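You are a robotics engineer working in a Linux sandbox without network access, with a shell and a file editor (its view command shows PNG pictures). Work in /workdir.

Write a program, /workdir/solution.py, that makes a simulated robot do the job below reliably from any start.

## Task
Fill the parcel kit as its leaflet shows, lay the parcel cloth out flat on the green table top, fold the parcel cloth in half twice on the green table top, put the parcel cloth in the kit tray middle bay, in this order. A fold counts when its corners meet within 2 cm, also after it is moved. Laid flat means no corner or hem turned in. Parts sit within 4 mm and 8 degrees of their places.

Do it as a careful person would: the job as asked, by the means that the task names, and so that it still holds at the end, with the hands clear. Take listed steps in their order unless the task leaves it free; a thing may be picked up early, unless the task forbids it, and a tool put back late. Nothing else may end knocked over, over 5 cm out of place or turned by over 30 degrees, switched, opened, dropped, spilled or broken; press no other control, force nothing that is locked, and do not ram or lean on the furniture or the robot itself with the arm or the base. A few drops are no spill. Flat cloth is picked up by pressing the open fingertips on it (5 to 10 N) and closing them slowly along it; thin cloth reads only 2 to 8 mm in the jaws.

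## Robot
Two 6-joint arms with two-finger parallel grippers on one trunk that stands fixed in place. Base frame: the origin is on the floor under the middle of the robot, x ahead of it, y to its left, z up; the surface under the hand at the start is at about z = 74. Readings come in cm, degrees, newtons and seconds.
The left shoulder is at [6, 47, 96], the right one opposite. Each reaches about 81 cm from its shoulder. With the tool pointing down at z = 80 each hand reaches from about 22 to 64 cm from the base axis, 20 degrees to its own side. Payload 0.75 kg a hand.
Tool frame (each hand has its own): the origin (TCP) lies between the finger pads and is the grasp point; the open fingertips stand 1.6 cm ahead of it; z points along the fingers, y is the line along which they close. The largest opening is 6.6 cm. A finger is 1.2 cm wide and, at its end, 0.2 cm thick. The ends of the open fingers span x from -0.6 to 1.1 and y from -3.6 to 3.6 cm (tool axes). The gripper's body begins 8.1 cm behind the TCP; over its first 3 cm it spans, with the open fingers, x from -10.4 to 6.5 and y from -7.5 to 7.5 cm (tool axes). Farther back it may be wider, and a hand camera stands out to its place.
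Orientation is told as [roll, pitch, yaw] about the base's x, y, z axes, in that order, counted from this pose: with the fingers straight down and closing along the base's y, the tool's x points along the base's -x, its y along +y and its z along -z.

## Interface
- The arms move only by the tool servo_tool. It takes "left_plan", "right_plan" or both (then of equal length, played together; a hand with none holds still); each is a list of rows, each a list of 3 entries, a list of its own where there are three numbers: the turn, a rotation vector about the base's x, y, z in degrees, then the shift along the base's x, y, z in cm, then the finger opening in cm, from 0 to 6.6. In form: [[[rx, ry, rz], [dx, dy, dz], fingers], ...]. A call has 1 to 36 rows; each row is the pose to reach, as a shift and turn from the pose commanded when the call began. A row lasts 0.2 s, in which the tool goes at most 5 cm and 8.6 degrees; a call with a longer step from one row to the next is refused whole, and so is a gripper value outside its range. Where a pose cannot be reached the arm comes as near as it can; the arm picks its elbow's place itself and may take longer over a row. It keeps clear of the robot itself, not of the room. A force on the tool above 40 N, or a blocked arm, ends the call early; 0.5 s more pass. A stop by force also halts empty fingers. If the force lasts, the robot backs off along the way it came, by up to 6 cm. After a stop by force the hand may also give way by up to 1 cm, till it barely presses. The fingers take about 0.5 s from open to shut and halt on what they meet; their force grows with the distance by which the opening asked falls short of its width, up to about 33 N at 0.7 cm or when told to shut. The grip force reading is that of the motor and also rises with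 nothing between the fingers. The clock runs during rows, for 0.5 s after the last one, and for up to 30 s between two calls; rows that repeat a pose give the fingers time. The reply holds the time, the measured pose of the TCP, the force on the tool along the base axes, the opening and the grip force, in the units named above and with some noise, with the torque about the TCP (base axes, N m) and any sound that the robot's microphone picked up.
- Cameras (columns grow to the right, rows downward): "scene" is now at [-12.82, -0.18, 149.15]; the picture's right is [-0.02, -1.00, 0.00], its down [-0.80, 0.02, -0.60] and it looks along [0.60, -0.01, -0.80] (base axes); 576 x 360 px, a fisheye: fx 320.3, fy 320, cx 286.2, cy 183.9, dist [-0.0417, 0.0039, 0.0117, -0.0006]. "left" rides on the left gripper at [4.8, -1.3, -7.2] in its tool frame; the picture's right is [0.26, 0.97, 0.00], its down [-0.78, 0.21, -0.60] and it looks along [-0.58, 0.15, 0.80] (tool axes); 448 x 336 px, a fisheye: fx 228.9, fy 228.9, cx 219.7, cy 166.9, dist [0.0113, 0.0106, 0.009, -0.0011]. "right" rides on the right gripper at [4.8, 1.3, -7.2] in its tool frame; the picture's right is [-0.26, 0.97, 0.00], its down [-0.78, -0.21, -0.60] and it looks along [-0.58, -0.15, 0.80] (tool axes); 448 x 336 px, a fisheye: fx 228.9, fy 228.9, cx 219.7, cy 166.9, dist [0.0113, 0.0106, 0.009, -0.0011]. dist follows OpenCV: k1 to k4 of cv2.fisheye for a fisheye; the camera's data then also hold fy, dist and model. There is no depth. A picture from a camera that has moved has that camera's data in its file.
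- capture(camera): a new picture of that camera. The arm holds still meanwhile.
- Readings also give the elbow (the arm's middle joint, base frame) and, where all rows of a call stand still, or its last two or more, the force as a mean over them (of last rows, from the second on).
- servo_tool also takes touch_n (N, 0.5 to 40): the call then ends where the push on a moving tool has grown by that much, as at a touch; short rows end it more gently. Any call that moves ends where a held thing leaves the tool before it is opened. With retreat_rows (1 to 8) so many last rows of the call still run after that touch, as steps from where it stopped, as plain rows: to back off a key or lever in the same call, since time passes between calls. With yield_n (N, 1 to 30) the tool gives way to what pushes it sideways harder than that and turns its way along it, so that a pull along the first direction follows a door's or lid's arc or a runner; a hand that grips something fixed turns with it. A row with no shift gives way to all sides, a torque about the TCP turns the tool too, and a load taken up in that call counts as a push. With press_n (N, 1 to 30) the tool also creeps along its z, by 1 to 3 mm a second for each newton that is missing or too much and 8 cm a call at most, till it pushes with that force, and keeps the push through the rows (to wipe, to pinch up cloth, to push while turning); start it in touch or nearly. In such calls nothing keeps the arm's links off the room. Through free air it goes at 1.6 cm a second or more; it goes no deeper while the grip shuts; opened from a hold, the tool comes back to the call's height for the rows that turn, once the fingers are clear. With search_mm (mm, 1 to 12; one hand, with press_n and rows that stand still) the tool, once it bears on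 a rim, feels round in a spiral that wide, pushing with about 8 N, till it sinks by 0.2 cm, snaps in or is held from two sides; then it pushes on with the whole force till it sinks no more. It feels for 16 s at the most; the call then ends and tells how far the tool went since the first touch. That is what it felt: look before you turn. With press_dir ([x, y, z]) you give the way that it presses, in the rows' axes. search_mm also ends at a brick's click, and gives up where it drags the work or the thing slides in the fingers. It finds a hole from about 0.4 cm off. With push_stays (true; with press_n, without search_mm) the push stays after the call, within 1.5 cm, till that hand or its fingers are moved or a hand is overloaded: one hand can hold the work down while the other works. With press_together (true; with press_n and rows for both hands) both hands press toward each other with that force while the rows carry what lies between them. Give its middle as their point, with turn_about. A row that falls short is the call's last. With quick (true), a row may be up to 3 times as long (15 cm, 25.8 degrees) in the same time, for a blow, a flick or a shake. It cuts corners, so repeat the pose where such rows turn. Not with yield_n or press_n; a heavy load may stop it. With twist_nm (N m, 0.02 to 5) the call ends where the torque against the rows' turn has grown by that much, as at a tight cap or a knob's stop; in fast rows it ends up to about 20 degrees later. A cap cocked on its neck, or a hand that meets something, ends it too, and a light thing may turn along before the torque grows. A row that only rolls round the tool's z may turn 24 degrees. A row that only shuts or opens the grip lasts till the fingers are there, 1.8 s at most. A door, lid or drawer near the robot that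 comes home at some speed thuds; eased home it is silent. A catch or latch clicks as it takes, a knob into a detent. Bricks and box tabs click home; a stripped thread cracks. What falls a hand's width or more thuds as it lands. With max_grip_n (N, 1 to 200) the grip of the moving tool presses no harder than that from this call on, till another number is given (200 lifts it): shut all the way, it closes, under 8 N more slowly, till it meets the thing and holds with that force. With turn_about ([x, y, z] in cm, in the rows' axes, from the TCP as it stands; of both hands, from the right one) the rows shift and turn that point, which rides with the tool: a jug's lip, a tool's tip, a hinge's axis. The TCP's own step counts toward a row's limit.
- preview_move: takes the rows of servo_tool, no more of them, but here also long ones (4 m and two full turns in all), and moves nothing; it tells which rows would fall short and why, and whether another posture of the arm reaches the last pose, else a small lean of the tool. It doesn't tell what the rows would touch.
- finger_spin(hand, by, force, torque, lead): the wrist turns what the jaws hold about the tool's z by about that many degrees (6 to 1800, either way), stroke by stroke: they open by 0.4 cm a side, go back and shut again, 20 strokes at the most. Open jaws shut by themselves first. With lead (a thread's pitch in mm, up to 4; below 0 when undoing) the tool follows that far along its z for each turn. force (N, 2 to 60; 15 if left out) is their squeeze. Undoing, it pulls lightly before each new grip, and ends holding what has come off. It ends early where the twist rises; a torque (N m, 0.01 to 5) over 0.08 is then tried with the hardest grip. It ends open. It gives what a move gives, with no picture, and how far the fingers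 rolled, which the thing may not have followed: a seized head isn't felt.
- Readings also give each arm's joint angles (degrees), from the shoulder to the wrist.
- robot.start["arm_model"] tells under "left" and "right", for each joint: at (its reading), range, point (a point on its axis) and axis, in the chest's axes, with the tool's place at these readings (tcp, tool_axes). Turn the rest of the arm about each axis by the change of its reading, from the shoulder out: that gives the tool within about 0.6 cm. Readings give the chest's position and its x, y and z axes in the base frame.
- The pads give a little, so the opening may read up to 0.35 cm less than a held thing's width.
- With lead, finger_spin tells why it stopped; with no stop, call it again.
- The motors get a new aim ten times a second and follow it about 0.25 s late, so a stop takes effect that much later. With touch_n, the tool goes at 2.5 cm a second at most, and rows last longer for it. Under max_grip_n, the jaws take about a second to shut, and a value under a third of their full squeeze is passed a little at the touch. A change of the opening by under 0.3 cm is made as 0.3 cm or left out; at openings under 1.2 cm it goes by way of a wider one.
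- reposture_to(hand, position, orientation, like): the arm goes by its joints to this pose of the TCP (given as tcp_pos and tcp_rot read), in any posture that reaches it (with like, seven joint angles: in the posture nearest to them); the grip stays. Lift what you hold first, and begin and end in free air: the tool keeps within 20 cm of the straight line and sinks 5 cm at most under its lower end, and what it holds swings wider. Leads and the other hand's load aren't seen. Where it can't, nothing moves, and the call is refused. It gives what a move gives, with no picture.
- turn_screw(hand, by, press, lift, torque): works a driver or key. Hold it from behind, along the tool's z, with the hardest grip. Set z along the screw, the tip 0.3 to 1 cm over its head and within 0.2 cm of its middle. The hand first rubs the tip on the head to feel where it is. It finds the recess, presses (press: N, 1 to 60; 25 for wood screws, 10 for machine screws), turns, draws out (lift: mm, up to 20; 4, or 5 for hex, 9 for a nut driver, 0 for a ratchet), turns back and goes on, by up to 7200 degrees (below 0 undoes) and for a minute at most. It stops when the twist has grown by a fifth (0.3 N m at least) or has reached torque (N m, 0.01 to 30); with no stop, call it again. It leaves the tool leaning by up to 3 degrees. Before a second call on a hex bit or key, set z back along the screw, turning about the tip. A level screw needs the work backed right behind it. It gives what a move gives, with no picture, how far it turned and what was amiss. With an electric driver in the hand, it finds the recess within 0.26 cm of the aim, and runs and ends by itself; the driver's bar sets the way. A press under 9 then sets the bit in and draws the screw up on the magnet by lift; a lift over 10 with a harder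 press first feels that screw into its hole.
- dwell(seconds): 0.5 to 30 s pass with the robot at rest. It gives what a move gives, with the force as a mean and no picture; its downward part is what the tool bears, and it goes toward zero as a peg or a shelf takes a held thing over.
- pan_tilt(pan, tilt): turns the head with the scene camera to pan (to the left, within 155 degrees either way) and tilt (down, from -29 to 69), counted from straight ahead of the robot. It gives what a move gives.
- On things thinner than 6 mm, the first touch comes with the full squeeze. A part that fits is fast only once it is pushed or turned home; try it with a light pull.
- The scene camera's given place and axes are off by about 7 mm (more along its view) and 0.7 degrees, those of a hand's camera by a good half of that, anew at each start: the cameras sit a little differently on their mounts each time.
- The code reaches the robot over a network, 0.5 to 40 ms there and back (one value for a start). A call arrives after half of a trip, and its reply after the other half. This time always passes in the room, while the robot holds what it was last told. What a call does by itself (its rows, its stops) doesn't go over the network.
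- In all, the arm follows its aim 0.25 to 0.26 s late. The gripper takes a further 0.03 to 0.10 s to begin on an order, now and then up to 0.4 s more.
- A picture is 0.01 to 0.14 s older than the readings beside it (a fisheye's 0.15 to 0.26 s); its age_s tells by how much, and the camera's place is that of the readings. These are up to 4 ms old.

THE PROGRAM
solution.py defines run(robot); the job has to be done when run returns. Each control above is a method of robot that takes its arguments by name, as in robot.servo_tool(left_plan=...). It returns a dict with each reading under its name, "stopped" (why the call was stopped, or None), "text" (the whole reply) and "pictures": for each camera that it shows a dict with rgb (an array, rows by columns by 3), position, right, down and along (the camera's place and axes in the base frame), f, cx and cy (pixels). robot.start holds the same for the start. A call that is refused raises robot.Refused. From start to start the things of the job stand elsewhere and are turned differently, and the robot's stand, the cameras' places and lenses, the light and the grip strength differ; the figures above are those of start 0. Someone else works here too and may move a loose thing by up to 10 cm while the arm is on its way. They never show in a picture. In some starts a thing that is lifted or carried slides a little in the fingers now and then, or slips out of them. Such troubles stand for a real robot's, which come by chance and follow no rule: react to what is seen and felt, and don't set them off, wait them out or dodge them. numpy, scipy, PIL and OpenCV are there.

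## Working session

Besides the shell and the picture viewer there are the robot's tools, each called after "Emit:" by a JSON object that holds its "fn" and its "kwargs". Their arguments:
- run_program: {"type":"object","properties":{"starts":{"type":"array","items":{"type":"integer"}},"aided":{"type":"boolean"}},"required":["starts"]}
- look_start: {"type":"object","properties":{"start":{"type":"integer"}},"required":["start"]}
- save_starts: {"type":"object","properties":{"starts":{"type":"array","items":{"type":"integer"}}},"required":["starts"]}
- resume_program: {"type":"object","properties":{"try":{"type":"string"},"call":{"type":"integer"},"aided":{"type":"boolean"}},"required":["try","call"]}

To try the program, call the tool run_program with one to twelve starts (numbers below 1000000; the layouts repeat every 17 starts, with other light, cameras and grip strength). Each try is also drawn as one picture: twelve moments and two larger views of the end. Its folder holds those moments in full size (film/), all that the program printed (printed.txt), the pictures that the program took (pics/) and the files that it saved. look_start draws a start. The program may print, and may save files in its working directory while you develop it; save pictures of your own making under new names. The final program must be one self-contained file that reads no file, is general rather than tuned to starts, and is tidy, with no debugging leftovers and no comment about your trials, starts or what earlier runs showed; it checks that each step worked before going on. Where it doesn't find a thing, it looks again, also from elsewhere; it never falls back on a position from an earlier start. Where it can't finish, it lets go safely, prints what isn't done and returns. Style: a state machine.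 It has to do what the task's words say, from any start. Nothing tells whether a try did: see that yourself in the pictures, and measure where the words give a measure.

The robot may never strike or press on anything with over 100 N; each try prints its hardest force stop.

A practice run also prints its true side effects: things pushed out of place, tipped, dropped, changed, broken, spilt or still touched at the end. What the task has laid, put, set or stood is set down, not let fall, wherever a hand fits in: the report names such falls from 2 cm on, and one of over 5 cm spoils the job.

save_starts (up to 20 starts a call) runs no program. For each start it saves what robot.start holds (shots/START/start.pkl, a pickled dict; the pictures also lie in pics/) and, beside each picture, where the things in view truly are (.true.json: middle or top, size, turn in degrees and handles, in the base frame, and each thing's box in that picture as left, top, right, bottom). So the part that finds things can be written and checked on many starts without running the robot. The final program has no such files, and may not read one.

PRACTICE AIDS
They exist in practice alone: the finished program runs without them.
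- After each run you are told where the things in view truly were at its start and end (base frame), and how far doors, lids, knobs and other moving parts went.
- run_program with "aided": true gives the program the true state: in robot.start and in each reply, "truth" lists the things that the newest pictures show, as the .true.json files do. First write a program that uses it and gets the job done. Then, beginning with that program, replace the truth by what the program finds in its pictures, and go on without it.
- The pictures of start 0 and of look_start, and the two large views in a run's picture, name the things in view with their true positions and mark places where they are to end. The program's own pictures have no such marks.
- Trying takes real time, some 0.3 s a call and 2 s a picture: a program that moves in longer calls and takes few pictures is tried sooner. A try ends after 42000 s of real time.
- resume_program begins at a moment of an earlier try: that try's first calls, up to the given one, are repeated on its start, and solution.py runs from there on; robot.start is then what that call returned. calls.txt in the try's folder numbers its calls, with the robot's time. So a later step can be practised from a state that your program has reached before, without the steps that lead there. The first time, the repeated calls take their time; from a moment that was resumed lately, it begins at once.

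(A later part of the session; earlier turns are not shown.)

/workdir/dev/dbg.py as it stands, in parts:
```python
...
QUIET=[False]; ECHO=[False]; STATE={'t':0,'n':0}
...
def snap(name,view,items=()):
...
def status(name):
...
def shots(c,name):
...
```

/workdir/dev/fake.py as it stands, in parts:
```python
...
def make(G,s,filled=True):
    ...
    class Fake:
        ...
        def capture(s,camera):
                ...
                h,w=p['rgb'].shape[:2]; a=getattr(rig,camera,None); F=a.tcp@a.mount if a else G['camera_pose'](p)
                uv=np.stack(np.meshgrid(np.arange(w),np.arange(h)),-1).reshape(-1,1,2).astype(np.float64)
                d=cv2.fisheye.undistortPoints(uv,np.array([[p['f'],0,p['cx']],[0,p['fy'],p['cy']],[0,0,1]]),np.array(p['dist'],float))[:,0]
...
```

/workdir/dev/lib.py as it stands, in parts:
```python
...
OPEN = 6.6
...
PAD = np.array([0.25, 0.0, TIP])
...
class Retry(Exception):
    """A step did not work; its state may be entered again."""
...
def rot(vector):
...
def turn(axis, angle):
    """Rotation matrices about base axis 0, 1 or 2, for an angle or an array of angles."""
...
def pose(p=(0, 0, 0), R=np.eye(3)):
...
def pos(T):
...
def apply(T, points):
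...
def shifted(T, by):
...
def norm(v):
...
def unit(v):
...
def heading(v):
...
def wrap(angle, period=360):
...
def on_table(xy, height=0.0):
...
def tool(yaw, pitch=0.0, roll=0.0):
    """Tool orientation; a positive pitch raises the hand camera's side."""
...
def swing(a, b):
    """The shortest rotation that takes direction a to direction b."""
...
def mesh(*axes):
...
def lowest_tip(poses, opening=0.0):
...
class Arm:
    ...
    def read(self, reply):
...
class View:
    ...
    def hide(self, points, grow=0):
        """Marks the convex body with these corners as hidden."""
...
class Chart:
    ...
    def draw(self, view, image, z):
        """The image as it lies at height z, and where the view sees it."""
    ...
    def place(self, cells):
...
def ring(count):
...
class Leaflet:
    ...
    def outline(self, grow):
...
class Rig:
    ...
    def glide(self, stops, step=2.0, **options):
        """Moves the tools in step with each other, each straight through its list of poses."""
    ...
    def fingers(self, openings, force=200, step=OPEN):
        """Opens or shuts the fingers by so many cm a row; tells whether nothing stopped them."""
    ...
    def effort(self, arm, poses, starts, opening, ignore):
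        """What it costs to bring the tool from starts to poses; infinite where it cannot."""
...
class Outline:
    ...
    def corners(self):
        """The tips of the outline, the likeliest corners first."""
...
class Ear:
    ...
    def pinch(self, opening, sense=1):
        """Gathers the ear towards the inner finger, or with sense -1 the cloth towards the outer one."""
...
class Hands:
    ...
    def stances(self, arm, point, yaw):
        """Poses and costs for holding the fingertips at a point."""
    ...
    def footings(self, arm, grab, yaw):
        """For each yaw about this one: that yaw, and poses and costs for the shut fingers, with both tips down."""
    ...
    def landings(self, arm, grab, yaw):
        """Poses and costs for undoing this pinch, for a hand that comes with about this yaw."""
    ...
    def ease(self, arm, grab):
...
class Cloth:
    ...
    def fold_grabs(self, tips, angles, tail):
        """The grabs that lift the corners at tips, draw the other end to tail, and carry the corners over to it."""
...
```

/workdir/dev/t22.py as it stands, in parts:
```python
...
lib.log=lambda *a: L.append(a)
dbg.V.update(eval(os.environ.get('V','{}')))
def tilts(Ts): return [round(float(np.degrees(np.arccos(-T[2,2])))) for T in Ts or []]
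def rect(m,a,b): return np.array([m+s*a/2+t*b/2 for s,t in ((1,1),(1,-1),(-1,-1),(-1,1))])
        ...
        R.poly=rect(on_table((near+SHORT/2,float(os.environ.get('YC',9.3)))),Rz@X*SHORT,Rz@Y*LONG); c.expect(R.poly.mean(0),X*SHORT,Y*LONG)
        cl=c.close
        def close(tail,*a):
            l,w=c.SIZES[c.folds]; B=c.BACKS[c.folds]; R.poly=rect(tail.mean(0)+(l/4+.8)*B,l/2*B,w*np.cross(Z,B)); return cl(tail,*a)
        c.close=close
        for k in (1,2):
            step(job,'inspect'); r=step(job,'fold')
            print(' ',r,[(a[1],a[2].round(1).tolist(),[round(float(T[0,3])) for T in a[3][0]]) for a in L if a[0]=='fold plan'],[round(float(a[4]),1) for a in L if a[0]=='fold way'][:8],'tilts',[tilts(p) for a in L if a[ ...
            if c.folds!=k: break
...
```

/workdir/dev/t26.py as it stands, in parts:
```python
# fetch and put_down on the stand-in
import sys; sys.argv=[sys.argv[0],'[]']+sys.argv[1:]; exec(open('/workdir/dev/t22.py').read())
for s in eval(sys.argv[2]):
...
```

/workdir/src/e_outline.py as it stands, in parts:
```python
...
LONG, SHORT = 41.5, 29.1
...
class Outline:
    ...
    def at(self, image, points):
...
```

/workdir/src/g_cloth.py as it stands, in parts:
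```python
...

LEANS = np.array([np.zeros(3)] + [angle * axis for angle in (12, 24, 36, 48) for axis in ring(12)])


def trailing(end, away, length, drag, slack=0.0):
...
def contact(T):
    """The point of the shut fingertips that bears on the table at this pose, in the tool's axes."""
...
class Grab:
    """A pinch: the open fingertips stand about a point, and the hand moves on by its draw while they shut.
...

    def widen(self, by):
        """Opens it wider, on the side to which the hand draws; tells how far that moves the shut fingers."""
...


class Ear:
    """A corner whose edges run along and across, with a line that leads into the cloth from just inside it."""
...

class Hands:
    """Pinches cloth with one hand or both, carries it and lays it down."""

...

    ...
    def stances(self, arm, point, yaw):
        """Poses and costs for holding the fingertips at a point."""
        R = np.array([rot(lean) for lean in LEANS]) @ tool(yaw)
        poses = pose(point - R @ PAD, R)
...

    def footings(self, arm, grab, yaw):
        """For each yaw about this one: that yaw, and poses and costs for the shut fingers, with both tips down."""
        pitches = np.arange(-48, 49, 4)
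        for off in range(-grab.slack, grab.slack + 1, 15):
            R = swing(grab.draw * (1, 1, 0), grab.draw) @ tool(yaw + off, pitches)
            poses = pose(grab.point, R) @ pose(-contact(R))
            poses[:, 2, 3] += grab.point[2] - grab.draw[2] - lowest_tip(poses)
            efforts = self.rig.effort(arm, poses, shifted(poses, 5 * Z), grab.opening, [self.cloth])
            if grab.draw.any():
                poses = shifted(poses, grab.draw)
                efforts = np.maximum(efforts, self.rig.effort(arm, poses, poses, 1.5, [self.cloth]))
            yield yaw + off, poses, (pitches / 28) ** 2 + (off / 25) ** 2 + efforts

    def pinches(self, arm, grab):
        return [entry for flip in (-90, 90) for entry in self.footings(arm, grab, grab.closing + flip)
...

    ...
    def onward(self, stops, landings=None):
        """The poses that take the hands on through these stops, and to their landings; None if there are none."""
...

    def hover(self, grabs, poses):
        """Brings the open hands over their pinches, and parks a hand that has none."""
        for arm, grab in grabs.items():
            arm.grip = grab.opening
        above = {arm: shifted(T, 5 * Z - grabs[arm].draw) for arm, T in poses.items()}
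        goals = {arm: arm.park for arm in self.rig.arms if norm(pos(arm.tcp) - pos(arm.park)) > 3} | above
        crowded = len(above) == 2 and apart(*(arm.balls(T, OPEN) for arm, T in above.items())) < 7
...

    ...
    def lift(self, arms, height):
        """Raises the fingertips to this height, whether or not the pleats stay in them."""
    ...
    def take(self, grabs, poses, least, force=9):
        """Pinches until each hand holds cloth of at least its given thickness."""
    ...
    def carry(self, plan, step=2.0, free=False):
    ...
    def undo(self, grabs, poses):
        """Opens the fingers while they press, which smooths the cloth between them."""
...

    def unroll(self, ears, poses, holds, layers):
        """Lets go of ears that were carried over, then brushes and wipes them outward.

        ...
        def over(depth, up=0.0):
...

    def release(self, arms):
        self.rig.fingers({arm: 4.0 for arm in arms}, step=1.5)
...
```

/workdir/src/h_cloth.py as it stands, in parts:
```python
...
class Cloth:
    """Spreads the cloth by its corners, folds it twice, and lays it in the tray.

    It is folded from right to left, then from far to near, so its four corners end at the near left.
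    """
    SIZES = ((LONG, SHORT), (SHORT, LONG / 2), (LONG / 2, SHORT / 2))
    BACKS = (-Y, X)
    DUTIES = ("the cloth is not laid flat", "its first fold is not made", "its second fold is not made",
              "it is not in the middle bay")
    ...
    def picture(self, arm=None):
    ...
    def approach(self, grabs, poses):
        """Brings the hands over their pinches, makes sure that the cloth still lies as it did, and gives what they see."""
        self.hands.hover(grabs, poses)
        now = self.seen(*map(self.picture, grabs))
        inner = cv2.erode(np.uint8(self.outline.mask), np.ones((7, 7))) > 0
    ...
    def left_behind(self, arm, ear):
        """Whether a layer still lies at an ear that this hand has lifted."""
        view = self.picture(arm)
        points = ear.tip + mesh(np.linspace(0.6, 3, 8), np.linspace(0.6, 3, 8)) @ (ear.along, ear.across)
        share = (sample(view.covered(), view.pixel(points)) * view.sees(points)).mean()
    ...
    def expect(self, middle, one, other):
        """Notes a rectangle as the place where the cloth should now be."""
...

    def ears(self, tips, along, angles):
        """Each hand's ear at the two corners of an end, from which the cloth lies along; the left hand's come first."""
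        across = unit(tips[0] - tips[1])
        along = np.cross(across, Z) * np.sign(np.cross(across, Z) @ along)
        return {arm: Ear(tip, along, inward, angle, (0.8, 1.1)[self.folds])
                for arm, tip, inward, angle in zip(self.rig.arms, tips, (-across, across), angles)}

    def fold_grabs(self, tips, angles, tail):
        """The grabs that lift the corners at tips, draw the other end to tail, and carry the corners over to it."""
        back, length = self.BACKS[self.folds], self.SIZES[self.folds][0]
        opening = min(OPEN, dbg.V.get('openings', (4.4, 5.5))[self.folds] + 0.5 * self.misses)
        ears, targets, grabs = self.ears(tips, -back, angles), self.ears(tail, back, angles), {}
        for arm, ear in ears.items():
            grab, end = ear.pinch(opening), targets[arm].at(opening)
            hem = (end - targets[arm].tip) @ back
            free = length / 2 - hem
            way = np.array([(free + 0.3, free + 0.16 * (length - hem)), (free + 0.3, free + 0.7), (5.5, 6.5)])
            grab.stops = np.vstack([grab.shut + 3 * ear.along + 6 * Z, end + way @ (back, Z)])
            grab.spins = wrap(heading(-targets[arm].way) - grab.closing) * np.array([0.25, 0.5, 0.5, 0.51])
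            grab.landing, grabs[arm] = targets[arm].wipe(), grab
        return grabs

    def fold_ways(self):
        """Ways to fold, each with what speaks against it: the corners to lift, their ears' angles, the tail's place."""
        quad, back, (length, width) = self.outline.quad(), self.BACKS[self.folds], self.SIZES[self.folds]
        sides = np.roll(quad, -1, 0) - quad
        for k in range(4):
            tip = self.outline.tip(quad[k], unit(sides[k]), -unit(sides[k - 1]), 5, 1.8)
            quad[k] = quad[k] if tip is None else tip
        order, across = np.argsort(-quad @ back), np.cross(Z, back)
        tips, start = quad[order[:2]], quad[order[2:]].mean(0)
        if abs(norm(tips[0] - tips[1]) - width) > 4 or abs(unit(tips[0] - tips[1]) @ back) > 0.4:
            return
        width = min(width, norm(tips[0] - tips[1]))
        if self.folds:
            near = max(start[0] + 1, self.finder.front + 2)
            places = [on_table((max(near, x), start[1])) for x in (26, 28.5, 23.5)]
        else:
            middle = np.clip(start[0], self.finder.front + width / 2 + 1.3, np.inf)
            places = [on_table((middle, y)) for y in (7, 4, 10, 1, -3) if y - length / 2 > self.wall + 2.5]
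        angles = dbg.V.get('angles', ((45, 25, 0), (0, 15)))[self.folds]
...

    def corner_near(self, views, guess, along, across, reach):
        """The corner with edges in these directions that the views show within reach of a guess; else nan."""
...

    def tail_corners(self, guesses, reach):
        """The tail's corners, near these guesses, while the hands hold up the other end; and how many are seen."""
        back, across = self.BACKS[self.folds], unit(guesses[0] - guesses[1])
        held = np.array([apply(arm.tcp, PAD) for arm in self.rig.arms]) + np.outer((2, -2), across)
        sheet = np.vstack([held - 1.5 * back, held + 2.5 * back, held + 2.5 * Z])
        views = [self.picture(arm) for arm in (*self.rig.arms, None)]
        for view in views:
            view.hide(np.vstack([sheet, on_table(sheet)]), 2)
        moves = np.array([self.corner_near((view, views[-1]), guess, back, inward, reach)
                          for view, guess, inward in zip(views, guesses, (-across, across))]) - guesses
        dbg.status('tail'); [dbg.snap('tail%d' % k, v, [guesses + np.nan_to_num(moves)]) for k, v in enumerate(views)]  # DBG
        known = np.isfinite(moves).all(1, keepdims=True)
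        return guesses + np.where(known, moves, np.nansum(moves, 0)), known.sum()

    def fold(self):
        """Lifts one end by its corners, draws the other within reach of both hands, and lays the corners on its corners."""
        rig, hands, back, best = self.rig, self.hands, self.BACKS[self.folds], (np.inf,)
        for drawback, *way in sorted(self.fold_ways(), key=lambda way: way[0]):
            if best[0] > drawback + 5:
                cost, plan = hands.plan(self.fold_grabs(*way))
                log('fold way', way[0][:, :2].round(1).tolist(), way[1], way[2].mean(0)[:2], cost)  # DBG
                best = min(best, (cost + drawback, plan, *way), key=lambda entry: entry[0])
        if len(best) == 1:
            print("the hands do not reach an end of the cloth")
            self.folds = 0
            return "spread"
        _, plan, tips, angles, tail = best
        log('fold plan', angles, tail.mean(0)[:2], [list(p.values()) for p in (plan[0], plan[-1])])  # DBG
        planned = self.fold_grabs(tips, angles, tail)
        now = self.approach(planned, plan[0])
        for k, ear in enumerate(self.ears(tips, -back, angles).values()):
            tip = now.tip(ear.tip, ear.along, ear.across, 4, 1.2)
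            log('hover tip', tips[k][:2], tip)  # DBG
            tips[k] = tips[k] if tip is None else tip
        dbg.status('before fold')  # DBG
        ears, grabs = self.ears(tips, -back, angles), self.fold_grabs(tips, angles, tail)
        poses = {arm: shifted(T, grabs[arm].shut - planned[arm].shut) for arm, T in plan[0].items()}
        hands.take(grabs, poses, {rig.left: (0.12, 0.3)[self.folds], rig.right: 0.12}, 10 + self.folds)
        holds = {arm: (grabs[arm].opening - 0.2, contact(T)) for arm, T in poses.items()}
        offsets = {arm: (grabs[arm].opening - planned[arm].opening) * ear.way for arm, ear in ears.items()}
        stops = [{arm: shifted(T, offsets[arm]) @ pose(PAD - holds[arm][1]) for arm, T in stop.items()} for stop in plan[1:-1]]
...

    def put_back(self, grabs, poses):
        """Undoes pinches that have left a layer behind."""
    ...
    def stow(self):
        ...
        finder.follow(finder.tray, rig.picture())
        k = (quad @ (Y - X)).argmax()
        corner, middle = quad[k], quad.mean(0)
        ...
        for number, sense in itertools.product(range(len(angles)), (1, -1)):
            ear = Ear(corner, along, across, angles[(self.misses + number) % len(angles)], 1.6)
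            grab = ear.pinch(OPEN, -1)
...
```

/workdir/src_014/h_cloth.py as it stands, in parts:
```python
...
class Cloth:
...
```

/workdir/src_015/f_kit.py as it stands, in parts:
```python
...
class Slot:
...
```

```bash
cd /workdir && cat > dev/t32.py <<'E'
# which steps of a fold are feasible
import sys,time,os; sys.path.insert(0,'/workdir/dev')
import fake,dbg,lib; from lib import *
G=vars(lib); dbg.ECHO[0]=False; dbg.QUIET[0]=True
def rect(m,a,b): return np.array([m+s*a/2+t*b/2 for s,t in ((1,1),(1,-1),(-1,-1),(-1,1))])
for s in eval(sys.argv[1]):
    job=fake.make(G,s); c=job.cloth; h=c.hands; f=job.finder
    near=np.clip(c.board-SHORT-4.4,f.front+1.3,max(22,f.front+1.3)); print('==',s,'near %.1f'%near,'board %.1f'%c.board)
    for side in (-X,X):
      for y in (7,1):
        mid=on_table((near+SHORT/2,9.3-LONG/2)); tips=mid+np.outer((.5,-.5),SHORT*side); tail=tips*(1,0,1)+y*Y
        for ang in (45,25,0):
            out=[]
            for arm,g in c.fold_grabs(tips,(ang,ang),tail).items():
                row=[]
                for flip in (-90,90):
                    yaw,P,C=next(h.footings(arm,g,g.closing+flip))
                    row.append([C.min()]+[h.stances(arm,p,yaw+sp)[1].min() for p,sp in zip(g.stops,g.spins)]+[h.landings(arm,g.landing,yaw+g.spins[-1])[1].min()])
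                out.append(' | '.join(' '.join('%3.1f'%x if x<99 else '  -' for x in r) for r in row))
            print('left','near' if side[0]<0 else 'far ',y,'%2d'%ang,'L',out[0],' R',out[1])
E
python3 dev/t32.py "[0,4]"
```

```text
== 0 near 19.2 board 52.2
left near 7 45 L   - 0.2 1.0 1.0 0.3   - |   - 0.5 1.0 1.0 0.4   -  R 0.0 0.1 0.2 0.2 0.4   - |   - 0.6 0.5 0.5 0.6   -
left near 7 25 L   - 0.4 1.0 1.0 0.3   - |   - 0.6 1.0 1.0 0.4   -  R 0.2 0.3 0.2 0.2 0.4   - | 0.6 0.7 0.5 0.5 0.6   -
left near 7  0 L   - 1.2 1.0 1.0 1.2 3.2 | 4.6 1.4 1.0 1.0 1.4 3.0  R 0.4 0.4 0.2 0.2 0.4   - | 0.6 0.6 0.5 0.5 0.6   -
left near 1 45 L   - 0.2 1.8 1.8 0.4   - |   - 0.5 1.8 1.8 0.4   -  R 0.0 0.1 0.2 0.2 0.2   - |   - 0.6 0.5 0.5 0.5   -
left near 1 25 L   - 0.4 1.8 1.7 0.5   - |   - 0.6 1.8 1.8 0.5   -  R 0.2 0.3 0.2 0.2 0.2   - | 0.6 0.7 0.5 0.5 0.5   -
left near 1  0 L   - 1.2 1.8 1.7 1.6 3.9 | 4.6 1.4 1.8 1.7 1.7 3.0  R 0.4 0.4 0.2 0.2 0.2 1.3 | 0.6 0.6 0.5 0.5 0.5 1.4
left far  7 45 L   - 0.9 2.8 2.8 0.6 0.2 |   - 1.0 3.0 2.9 0.7   -  R   - 0.4 0.3 0.3 0.3   - | 4.4 0.3 0.4 0.4 0.4   -
left far  7 25 L   - 0.9 2.8 2.8 0.9 0.5 |   - 1.0 3.0 2.9 1.1 0.9  R 3.0 0.5 0.3 0.3 0.3   - | 3.2 0.5 0.4 0.4 0.4   -
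left far  7  0 L   - 0.9 3.1 2.9 0.9 1.3 |   - 1.1 3.0 3.0 1.1 1.4  R 3.1 1.2 0.3 0.3 1.2 3.8 | 3.0 1.4 0.4 0.4 1.4 3.0
left far  1 45 L   - 0.9   -   - 1.4 0.8 |   - 1.0   -   - 1.5 2.5  R   - 0.4 0.3 0.3 0.3   - | 4.4 0.3 0.4 0.4 0.4   -
left far  1 25 L   - 0.9   -   - 1.7 1.6 |   - 1.0   -   - 1.9 1.8  R 3.0 0.5 0.3 0.3 0.3   - | 3.2 0.5 0.4 0.4 0.4   -
left far  1  0 L   - 0.9   -   - 2.0   - |   - 1.1   -   - 2.1   -  R 3.1 1.2 0.3 0.3 1.2 3.2 | 3.0 1.4 0.4 0.4 1.4 3.0
== 4 near 23.3 board 58.9
left near 7 45 L 2.9 0.2 1.0 0.9 0.3 1.0 |   - 0.5 1.0 1.0 0.4 1.0  R 0.1 0.3 0.2 0.2 0.4   - |   - 0.7 0.5 0.5 0.6   -
left near 7 25 L 3.5 0.3 1.0 0.9 0.3 0.6 | 4.3 0.4 1.0 1.0 0.4 0.6  R 0.4 0.3 0.2 0.2 0.4   - | 0.8 0.7 0.5 0.5 0.6   -
left near 7  0 L   - 0.3 1.0 0.9 0.3 0.8 | 2.3 0.4 1.0 1.0 0.4 0.6  R 1.0 0.8 0.3 0.2 0.6   - | 1.1 0.9 0.7 0.5 0.8   -
left near 1 45 L 2.9 0.2 2.8 1.8 0.5 1.1 |   - 0.5 2.9 1.8 0.5 1.0  R 0.1 0.3 0.2 0.2 0.2   - |   - 0.7 0.5 0.5 0.5   -
left near 1 25 L 3.5 0.3 2.1 1.8 0.5 0.7 | 4.3 0.4 1.9 1.8 0.5 0.5  R 0.4 0.3 0.2 0.2 0.2   - | 0.8 0.7 0.5 0.5 0.5   -
left near 1  0 L   - 0.3 1.8 1.8 0.5 1.1 | 2.3 0.4 1.8 1.8 0.5 0.6  R 1.0 0.8 0.2 0.2 0.3 2.4 | 1.1 0.9 0.6 0.6 0.6 2.3
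left far  7 45 L   - 1.2   - 3.1 0.8 0.5 |   - 1.2   - 3.1 1.1   -  R 0.6 0.4 0.3 0.3 0.3 3.2 | 0.6 0.3 0.4 0.4 0.4 3.3
left far  7 25 L   - 1.2   - 3.5 1.1 1.0 |   - 1.3   - 3.5 1.2 1.3  R 0.5 0.4 0.3 0.3 0.3 1.1 | 0.6 0.4 0.4 0.4 0.4 0.9
left far  7  0 L   - 1.6   -   - 1.7 2.3 |   - 1.7   -   - 1.8 2.3  R 0.7 0.3 0.3 0.3 0.3 1.0 | 0.6 0.4 0.4 0.4 0.4 0.6
left far  1 45 L   - 1.2   -   - 1.9 1.4 |   - 1.2   -   - 2.0   -  R 0.6 0.4 0.3 0.3 0.3 1.0 | 0.6 0.3 0.5 0.5 0.4 1.5
left far  1 25 L   - 1.2   -   - 2.3 2.3 |   - 1.3   -   - 2.4 2.5  R 0.5 0.4 0.3 0.3 0.3 0.5 | 0.6 0.4 0.5 0.5 0.4 0.7
left far  1  0 L   - 1.6   -   - 3.2   - |   - 1.7   -   - 3.2   -  R 0.7 0.3 0.3 0.3 0.3 0.8 | 0.6 0.4 0.4 0.4 0.4 0.6
```

```bash
cd /workdir && cat > dev/t33.py <<'E'
# feasibility of a two-hand second fold on the narrow strip
import sys,time,os; sys.path.insert(0,'/workdir/dev')
import fake,dbg,lib; from lib import *
G=vars(lib); dbg.ECHO[0]=False; dbg.QUIET[0]=True
def tilts(Ts): return [round(float(np.degrees(np.arccos(-T[2,2])))) for T in Ts or []]
for s in eval(sys.argv[1]):
    job=fake.make(G,s); c=job.cloth; h=c.hands; L,R=job.rig.arms; print('==',s)
    for x0 in (26,29):
     for side in (-X,X):
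      for angs in ((0,0),(0,30),(30,0),(0,-20),(0,90),(20,20)):
        y=6; mid=on_table((x0+7.1,9.3-LONG/2)); tips=mid+np.outer((.5,-.5),14.2*side); grabs={}
        for arm,tip,inw in zip((L,R),tips,(-side,side)):
            stack=tip[0]<x0+1; ang=angs[0] if stack else angs[1]; op=5.5 if stack else 4.5
            e=Ear(tip,Y,inw,ang,1.1 if ang>=0 else 2.5); t=Ear(tip*(1,0,1)+y*Y,-Y,inw,ang,e.margin); g=e.pinch(op); end=t.at(op); hem=(t.tip-end)@Y; free=LONG/2-hem
            way=np.array([(free+.3,free+.16*(LONG-hem)),(free+.3,free+.7),(5.5,6.5),(0,1.5),(-hem,1.5)])
            g.stops=np.vstack([g.shut+6*Z,end+way@(-Y,Z)]); g.stops[-1]=t.at(-.5)+1.5*Z
            g.spins=wrap(heading(-t.way)-g.closing+1e-3*side[0])*np.array([.25,.5,.5,.5,1,1])*(ang<80); grabs[arm]=g
        cost,plan=h.plan(grabs)
        print(x0,'left','near' if side[0]<0 else 'far ',angs,round(cost,1),[round(h.ease(a,g),1) for a,g in grabs.items()],[tilts(p.values()) for p in plan or []])
E
python3 dev/t33.py "[0]" | sed 's/np.float64//g'
```

```text
== 0
26 left near (0, 0) 9.2 [(1.0), (0.2)] [[20, 24], [12, 24], [24, 24], [24, 24], [24, 12], [12, 36], [12, 48]]
26 left near (0, 30) inf [(1.0), (0.1)] []
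26 left near (30, 0) 6.4 [(0.6), (0.2)] [[28, 20], [24, 12], [36, 12], [36, 12], [36, 12], [24, 12], [12, 24]]
26 left near (0, -20) 6.1 [(1.0), (0.3)] [[4, 28], [12, 12], [24, 12], [24, 12], [12, 12], [0, 24], [12, 36]]
26 left near (0, 90) inf [(1.0), (0.1)] []
26 left near (20, 20) 8.5 [(0.6), (0.2)] [[32, 16], [24, 24], [36, 12], [36, 12], [36, 12], [24, 24], [12, 24]]
26 left far  (0, 0) inf [inf, (0.3)] []
26 left far  (0, 30) inf [inf, (0.3)] []
26 left far  (30, 0) inf [inf, (0.4)] []
26 left far  (0, -20) inf [(1.4), (0.3)] []
26 left far  (0, 90) inf [(1.7), (0.3)] []
26 left far  (20, 20) inf [inf, (0.4)] []
29 left near (0, 0) 4.1 [(1.2), (0.2)] [[24, 4], [24, 0], [36, 0], [36, 0], [24, 0], [24, 12], [24, 24]]
29 left near (0, 30) 5.0 [(1.2), (0.1)] [[28, 12], [24, 12], [36, 12], [36, 12], [24, 12], [24, 24], [24, 24]]
29 left near (30, 0) 4.6 [(0.7), (0.2)] [[32, 4], [24, 24], [36, 12], [36, 12], [24, 24], [24, 24], [24, 24]]
29 left near (0, -20) 4.3 [(1.2), (0.3)] [[24, 4], [24, 0], [36, 0], [36, 0], [24, 0], [24, 12], [24, 36]]
29 left near (0, 90) 11.4 [(1.2), (0.1)] [[40, 8], [24, 24], [36, 12], [36, 24], [36, 12], [36, 48], [12, 36]]
29 left near (20, 20) 5.2 [(0.9), (0.2)] [[36, 4], [36, 0], [36, 12], [36, 12], [36, 12], [36, 12], [24, 24]]
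29 left far  (0, 0) inf [inf, (0.3)] []
29 left far  (0, 30) inf [inf, (0.3)] []
29 left far  (30, 0) inf [inf, (0.3)] []
29 left far  (0, -20) inf [(1.8), (0.3)] []
29 left far  (0, 90) inf [(2.2), (0.3)] []
29 left far  (20, 20) inf [inf, (0.4)] []
```

```bash
cd /workdir
python3 - <<'E'
p='src/g_cloth.py'; s=open(p).read()
s=s.replace('''LEANS = np.array([np.zeros(3)] + [angle * axis for angle in (12, 24, 36, 48) for axis in ring(12)])
''','''LEANS = np.array([np.zeros(3)] + [angle * axis for angle in (12, 24, 36, 48) for axis in ring(12)])
LEANED = np.array([rot(lean) for lean in LEANS])
''')
a=s.index('    def widen('); b=s.index('class Hands:')
s=s[:a]+'''    def attitudes(self, yaw):
        """The orientations of the tool that serve at this yaw, and their costs."""
        pitches = np.arange(-48, 49, 4)
        return swing(self.draw * (1, 1, 0), self.draw) @ tool(yaw, pitches), (pitches / 28) ** 2

    def widen(self, by):
        """Opens it wider, on the side to which the hand draws; tells how far that moves the shut fingers."""
        by = min(by, OPEN - self.opening)
        shift = by / 2 * unit(self.draw)
        self.point, self.draw, self.opening = self.point + shift, self.draw + shift, self.opening + by
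        return 2 * shift


class Brush(Grab):
    """A landing above the cloth, for which the hand may lean any way that keeps the following finger low."""

    def attitudes(self, yaw):
        R = LEANED @ tool(yaw)
        return R, (norm(LEANS) / 28) ** 2 + 12 * np.maximum(0, R[:, :, 2] @ unit(self.draw))


class Ear:
    """A corner whose edges run along and across, with a line that leads into the cloth from so far inside them."""

    PIN = 4.3

    def __init__(self, tip, along, across, angle, margins):
        self.tip, self.along, self.across = tip, along, across
        self.start = tip + np.dot(margins, (along, across))
        self.way = turn(2, angle)[:2, 0] @ (along, across)

    def at(self, depth):
        return self.start + depth * self.way

    def pinch(self, opening, sense=1):
        """Gathers the ear towards the inner finger, or with sense -1 the cloth towards the outer one."""
        return Grab(self.at(opening / 2), heading(self.way), opening, sense * opening / 2 * self.way)

    def brush(self, depth, layers):
        """Lets go of a pleat at this depth, just above so many layers, and pushes it over outward."""
        gap = 1.8 + 0.2 * layers
        end = self.PIN - OPEN + gap / 2
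        return Brush(self.at(end) + dbg.V.get('skim', 0.38) * layers * Z, heading(self.way), gap, (depth - end) * self.way)

    def wipe(self, depth=PIN):
        """Undoing this pinch pins the cloth with the inner finger, and sweeps the outer one lightly over the ear."""
        return Grab(self.at(depth - OPEN / 2), heading(self.way), OPEN, OPEN / 2 * (self.way - dbg.V.get('heel', 0.026) * Z))


'''+s[b:]
s=s.replace("R = np.array([rot(lean) for lean in LEANS]) @ tool(yaw)","R = LEANED @ tool(yaw)")
a=s.index('    def footings('); b=s.index('    def pinches(')
s=s[:a]+'''    def footings(self, arm, grab, yaw):
        """For each yaw about this one: that yaw, and poses and costs for the shut fingers."""
        for off in range(-grab.slack, grab.slack + 1, 15):
            R, costs = grab.attitudes(yaw + off)
            poses = pose(grab.point, R) @ pose(-contact(R))
            poses[:, 2, 3] += grab.point[2] - lowest_tip(poses, grab.opening)
            efforts = self.rig.effort(arm, poses, shifted(poses, 5 * Z), grab.opening, [self.cloth])
            if grab.draw.any():
                poses = shifted(poses, grab.draw)
                efforts = np.maximum(efforts, self.rig.effort(arm, poses, poses, 1.5, [self.cloth]))
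            yield yaw + off, poses, costs + (off / 25) ** 2 + efforts

'''+s[b:]
s=s.replace('''    def hover(self, grabs, poses):
        """Brings the open hands over their pinches, and parks a hand that has none."""
        for arm, grab in grabs.items():
            arm.grip = grab.opening
        above = {arm: shifted(T, 5 * Z - grabs[arm].draw) for arm, T in poses.items()}
''','''    def hover(self, poses, openings):
        """Brings the hands over these poses, and parks a hand that has none."""
        for arm, opening in openings.items():
            arm.grip = opening
        above = {arm: shifted(T, 5 * Z) for arm, T in poses.items()}
''')
a=s.index('    def unroll('); b=s.index('    def release(')
s=s[:a]+'''    def flip(self, brushes, poses, pads):
        """Lets go of the pleats, which these points of the fingertips hold, and brushes them over."""
        landings = {arm: shifted(T, (brushes[arm].shut - apply(T, pads[arm])) * (1, 1, 0)) for arm, T in poses.items()}
        self.carry([{arm: shifted(T, 1.5 * Z) for arm, T in landings.items()}, landings], 1.2)
        log('landed', [pos(a.tcp) - pos(T) for a, T in landings.items()]); dbg.shots(self, 'landing')  # DBG
        self.rig.fingers({arm: brush.opening for arm, brush in brushes.items()}, step=0.8)
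        dbg.shots(self, 'opened')  # DBG
        self.rig.glide({arm: [shifted(T, -brushes[arm].draw)] for arm, T in poses.items()}, 0.7, free=False, cloth="held")
        self.lift(poses, 7.0)
        dbg.shots(self, 'skimmed')  # DBG

    def wipe(self, wipes):
        """Makes one wipe or two: at once if the first suits the left hand and the second the right, else in turn."""
        groups = [dict(zip(self.rig.arms, wipes))]
        if len(wipes) < 2 or self.plan(groups[0])[0] > 4:
            groups = [{min(self.rig.arms, key=lambda arm: self.ease(arm, wipe) + norm(pos(arm.tcp) - wipe.point) / 30): wipe}
                      for wipe in wipes]
        for group in groups:
            plan = self.plan(group)[1]
            log('wipe', [a.name for a in group], plan and list(plan[0].values()))  # DBG
            if plan:
                self.hover(plan[0], dict.fromkeys(group, 0))
                self.undo(group, plan[0])
                self.lift(group, 7.0)
                dbg.shots(self, 'wiped')  # DBG

'''+s[b:]
open(p,'w').write(s)

p='src/h_cloth.py'; s=open(p).read()
s=s.replace("        self.hands.hover(grabs, poses)\n","        self.hands.hover({arm: shifted(T, -grabs[arm].draw) for arm, T in poses.items()},\n                         {arm: grab.opening for arm, grab in grabs.items()})\n")
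s=s.replace("    BACKS = (-Y, X)\n","    BACKS, SIDES = (X, -Y), (Y, -X)\n")
s=s.replace("It is folded from right to left, then from far to near, so its four corners end at the near left.","It is folded from far to near, then from right to left, so its four corners end at the near left.")
a=s.index('    def ears('); b=s.index('    def corner_near(')
s=s[:a]+'''    def ears(self, tips, along, angles):
        """Each hand's ear at the two corners of an end, from which the cloth lies along; the left hand's come first."""
        across = unit(tips[0] - tips[1])
        along = np.cross(across, Z) * np.sign(np.cross(across, Z) @ along)
        if self.folds and dbg.V.get('single') and angles[1] is None: return {self.rig.left: Ear(tips[0], along, -across, 0, (1.1, dbg.V['single']))}  # DBG
        return {arm: Ear(tip, along, inward, angle, [(0.8, 1.1)[self.folds]] * 2)
                for arm, tip, inward, angle in zip(self.rig.arms, tips, (-across, across), angles)}

    def fold_grabs(self, tips, angles, tail):
        """The grabs that lift the corners at tips, draw the other end to tail, and carry the corners over to it."""
        back, length = self.BACKS[self.folds], self.SIZES[self.folds][0]
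        opening = min(OPEN, dbg.V.get('openings', (4.4, 5.5))[self.folds] + 0.5 * self.misses)
        ears, targets, grabs = self.ears(tips, -back, angles), self.ears(tail, back, angles), {}
        for arm, ear in ears.items():
            grab, end = ear.pinch(opening), targets[arm].at(opening)
            hem = (end - targets[arm].tip) @ back
            free = length / 2 - hem
            way = np.array([(free + 0.3, free + 0.16 * (length - hem)), (free + 0.3, free + 0.7), (5.5, 6.5)])
            grab.stops = np.vstack([grab.shut + 3 * ear.along + 6 * Z, end + way @ (back, Z)])
            grab.spins = wrap(heading(-targets[arm].way) - grab.closing) * np.array([0.25, 0.5, 0.5, 0.5])
            grab.landing, grabs[arm] = targets[arm].brush(opening, 2 + 2 * self.folds), grab
        return grabs

    def fold_ways(self):
        """Ways to fold, each with what speaks against it: the corners to lift, their ears' angles, the tail's place."""
        quad, back, side = self.outline.quad(), self.BACKS[self.folds], self.SIDES[self.folds]
        sides, (length, width) = np.roll(quad, -1, 0) - quad, self.SIZES[self.folds]
        for k in range(4):
            tip = self.outline.tip(quad[k], unit(sides[k]), -unit(sides[k - 1]), 5, 1.8)
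            quad[k] = quad[k] if tip is None else tip
        order = np.argsort(-quad @ back)
        tips, start = np.array(sorted(quad[order[:2]], key=lambda tip: -tip @ side)), quad[order[2:]].mean(0)
        if abs(norm(tips[0] - tips[1]) - width) > 4 or abs(unit(tips[0] - tips[1]) @ back) > 0.4:
            return
        if self.folds:
            places = [(start[0], y) for y in (6, 3, 9, 0) if y - length / 2 > self.wall + 2]
        else:
            places = [(max(x, start[0] + 1), start[1]) for x in (29.5, 27.5, 31.5)]
        ends = np.outer((0.5, -0.5), min(width, norm(tips[0] - tips[1])) * side)
        if self.folds and dbg.V.get('single'): yield 0, tips, (0, None), np.array(sorted(quad[order[2:]], key=lambda tip: -tip @ side)); return  # DBG
        angles = dbg.V.get('angles', ((45, 25, 0), (0, 20)))[self.folds]
        for choice in itertools.product(enumerate(angles), enumerate(angles), enumerate(places)):
            ranks, (left, right, place) = zip(*choice)
            yield np.dot(ranks, (2.5, 2.5, 1.2)), tips, (left, right), on_table(place) + ends

'''+s[b:]
a=s.index('    def tail_corners('); b=s.index('    def put_back(')
s=s[:a]+'''    def tail_corners(self, guesses, reach):
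        """The tail's corners, near these guesses, while the hands hold up the other end; and how many are seen."""
        arms, back, across = self.hands.holding, self.BACKS[self.folds], unit(guesses[0] - guesses[1])
        away = np.mean([apply(arm.tcp, PAD) for arm in arms], 0) - guesses.mean(0)
        hem = guesses + away - (away @ across) * across
        sheet = np.vstack([hem - 1.5 * back, hem + 2.5 * back, hem + 2.5 * Z])
        views = [self.picture(arm) for arm in (*arms, None)]
        for view in views:
            view.hide(np.vstack([sheet, on_table(sheet)]), 2)
        moves = np.array([self.corner_near(views, guess, back, inward, reach)
                          for guess, inward in zip(guesses, (-across, across))]) - guesses
        dbg.status('tail'); [dbg.snap('tail%d' % k, v, [guesses + np.nan_to_num(moves)]) for k, v in enumerate(views)]  # DBG
        known = np.isfinite(moves).all(1, keepdims=True)
        return guesses + np.where(known, moves, np.nansum(moves, 0)), known.sum()

    def fold(self):
        """Lifts one end by its corners, draws the other within reach of both hands, and lays the corners on its corners."""
        rig, hands, back, best = self.rig, self.hands, self.BACKS[self.folds], (np.inf,)
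        for drawback, *way in sorted(self.fold_ways(), key=lambda way: way[0]):
            if best[0] > drawback + 5:
                cost, plan = hands.plan(self.fold_grabs(*way))
                log('fold way', way[0][:, :2].round(1).tolist(), way[1], way[2].mean(0)[:2], cost)  # DBG
                best = min(best, (cost + drawback, plan, *way), key=lambda entry: entry[0])
        if len(best) == 1:
            print("the hands do not reach an end of the cloth")
            self.folds = 0
            return "spread"
        _, plan, tips, angles, tail = best
        log('fold plan', angles, tail.mean(0)[:2], [list(p.values()) for p in (plan[0], plan[-1])])  # DBG
        planned = self.fold_grabs(tips, angles, tail)
        now = self.approach(planned, plan[0])
        for k, ear in enumerate(self.ears(tips, -back, angles).values()):
            tip = now.tip(ear.tip, ear.along, ear.across, 4, 1.2)
            log('hover tip', tips[k][:2], tip)  # DBG
            tips[k] = tips[k] if tip is None else tip
        dbg.status('before fold')  # DBG
        ears, grabs = self.ears(tips, -back, angles), self.fold_grabs(tips, angles, tail)
        poses = {arm: shifted(T, grabs[arm].shut - planned[arm].shut) for arm, T in plan[0].items()}
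        hands.take(grabs, poses, {rig.left: (0.12, 0.3)[self.folds], rig.right: 0.12}, 10 + self.folds)
        pads = {arm: contact(T) for arm, T in poses.items()}
        wider = {arm: (grabs[arm].opening - planned[arm].opening) * ear.way for arm, ear in ears.items()}
        stops = [{arm: shifted(T, wider[arm]) @ pose(PAD - pads[arm]) for arm, T in stop.items()} for stop in plan[1:-1]]
        hands.carry(stops[:1])
        if self.folds and self.left_behind(rig.left, ears[rig.left]):
            return self.put_back(grabs, {arm: shifted(T, wider[arm]) for arm, T in poses.items()})
        self.finder.cloth.T = None
        hands.carry(stops[1:3], 1.6)
        tips = self.near_tail(tail, stops[3])
        brushes = {arm: ear.brush(grabs[arm].opening - 0.2, 2 + 2 * self.folds)
                   for arm, ear in self.ears(tips, back, angles).items()}
        plan = hands.onward(dict.fromkeys(brushes, ()), brushes)
        log('close', tips[:, :2].round(2).tolist(), plan and list(plan[-1].values()))  # DBG
        if not plan:
            raise Retry("the hands do not reach the corners of the tail")
        hands.flip(brushes, plan[0], pads)
        self.smooth(tips, angles)
        self.folds, self.misses = self.folds + 1, 0
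        return "inspect"

    def near_tail(self, tail, stop):
        """Carries the held end on to this stop just short of the tail, and gives the tail's corners."""
        tips, seen = self.tail_corners(tail, 6)
        self.hands.carry([{arm: shifted(T, (tips - tail).mean(0)) for arm, T in stop.items()}], 1.5, free=True)
        tips, again = self.tail_corners(tips, 2.5 if seen else 6)
        if not seen + again or abs(norm(tips[0] - tips[1]) - self.SIZES[self.folds][1]) > 2.5:
            raise Retry("the corners of the tail are not seen")
        return tips

    def smooth(self, tips, angles):
        """Wipes the corners and the hem that have been laid over onto these tips."""
        back, length = self.BACKS[self.folds], self.SIZES[self.folds][0]
        if angles[1] is None: self.hands.wipe([self.ears(tips, back, angles)[self.rig.left].wipe()]); angles = (30, 30); self.hands.wipe([e.wipe(7.3) for e in self.ears(tips, back, angles).values()])  # DBG
        ears = self.ears(tips, back, angles).values()
        self.hands.wipe([ear.wipe() for ear in ears])
        if not self.folds:
            self.hands.wipe([Ear(ear.tip, ear.along, ear.across, 0, (0.8, 12)).wipe() for ear in ears])
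        self.expect(tips.mean(0) + length / 4 * back, length / 2 * back, tips[0] - tips[1])

'''+s[b:]
s=s.replace("k = (quad @ (Y - X)).argmax()","k = (quad @ sum(self.BACKS)).argmin()")
s=s.replace("angles[(self.misses + number) % len(angles)], 1.6)","angles[(self.misses + number) % len(angles)], (1.6, 1.6))")
s=s.replace("points = ear.tip + mesh(np.linspace(0.6, 3, 8), np.linspace(0.6, 3, 8)) @ (ear.along, ear.across)","points = ear.start + mesh(np.linspace(-0.5, 2, 8), np.linspace(-0.5, 2, 8)) @ (ear.along, ear.across)")
open(p,'w').write(s)
p='dev/t22.py'; s=open(p).read()
s=s.replace("cl=c.close","cl=c.near_tail").replace("c.close=close","c.near_tail=close").replace("dbg.V.update(eval(os.environ.get('V','{}')))","dbg.V.update(eval(os.environ.get('V','{}')))\nif dbg.V.get('single'): Cloth.BACKS=(X,Y)")
s=s.replace("[a[3] is not None for a in L if a[0]=='corner'])","[int(a[3] is not None) for a in L if a[0]=='corner'],[(a[1],tilts(a[2])) for a in L if a[0]=='wipe'])")
open(p,'w').write(s)
E
python3 dev/build.py && (time python3 dev/t22.py "[0,5,8,4]" fold 2>&1 | tail -30 ) & (sleep 3; cd /workdir; V="{'single':6}" python3 dev/t22.py "[0,5,8]" fold > /tmp/o2 2>&1); wait; cat /tmp/o2
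```

```text
== 0 front 17.9 board 52.2 wall -17.4
the hands do not reach an end of the cloth
  fold>spread 0cpu 0s [] [] tilts [] [] [] []
== 5 front 17.9 board 47.8 wall -32.4
the hands do not reach an end of the cloth
  fold>spread 0cpu 0s [] [] tilts [] [] [] []
== 8 front 22.0 board 53.8 wall -27.4
the hands do not reach an end of the cloth
  fold>spread 0cpu 0s [] [] tilts [] [] [] []
== 4 front 22.0 board 58.9 wall -37.4
the hands do not reach an end of the cloth
  fold>spread 0cpu 0s [] [] tilts [] [] [] []
== 0 front 17.9 board 52.2 wall -17.4
the hands do not reach an end of the cloth
  fold>spread 0cpu 0s [] [] tilts [] [] [] []
== 5 front 17.9 board 47.8 wall -32.4
the hands do not reach an end of the cloth
  fold>spread 0cpu 0s [] [] tilts [] [] [] []
== 8 front 22.0 board 53.8 wall -27.4
the hands do not reach an end of the cloth
  fold>spread 0cpu 0s [] [] tilts [] [] [] []
real	0m8.550s
user	0m8.148s
sys	0m0.381s
```

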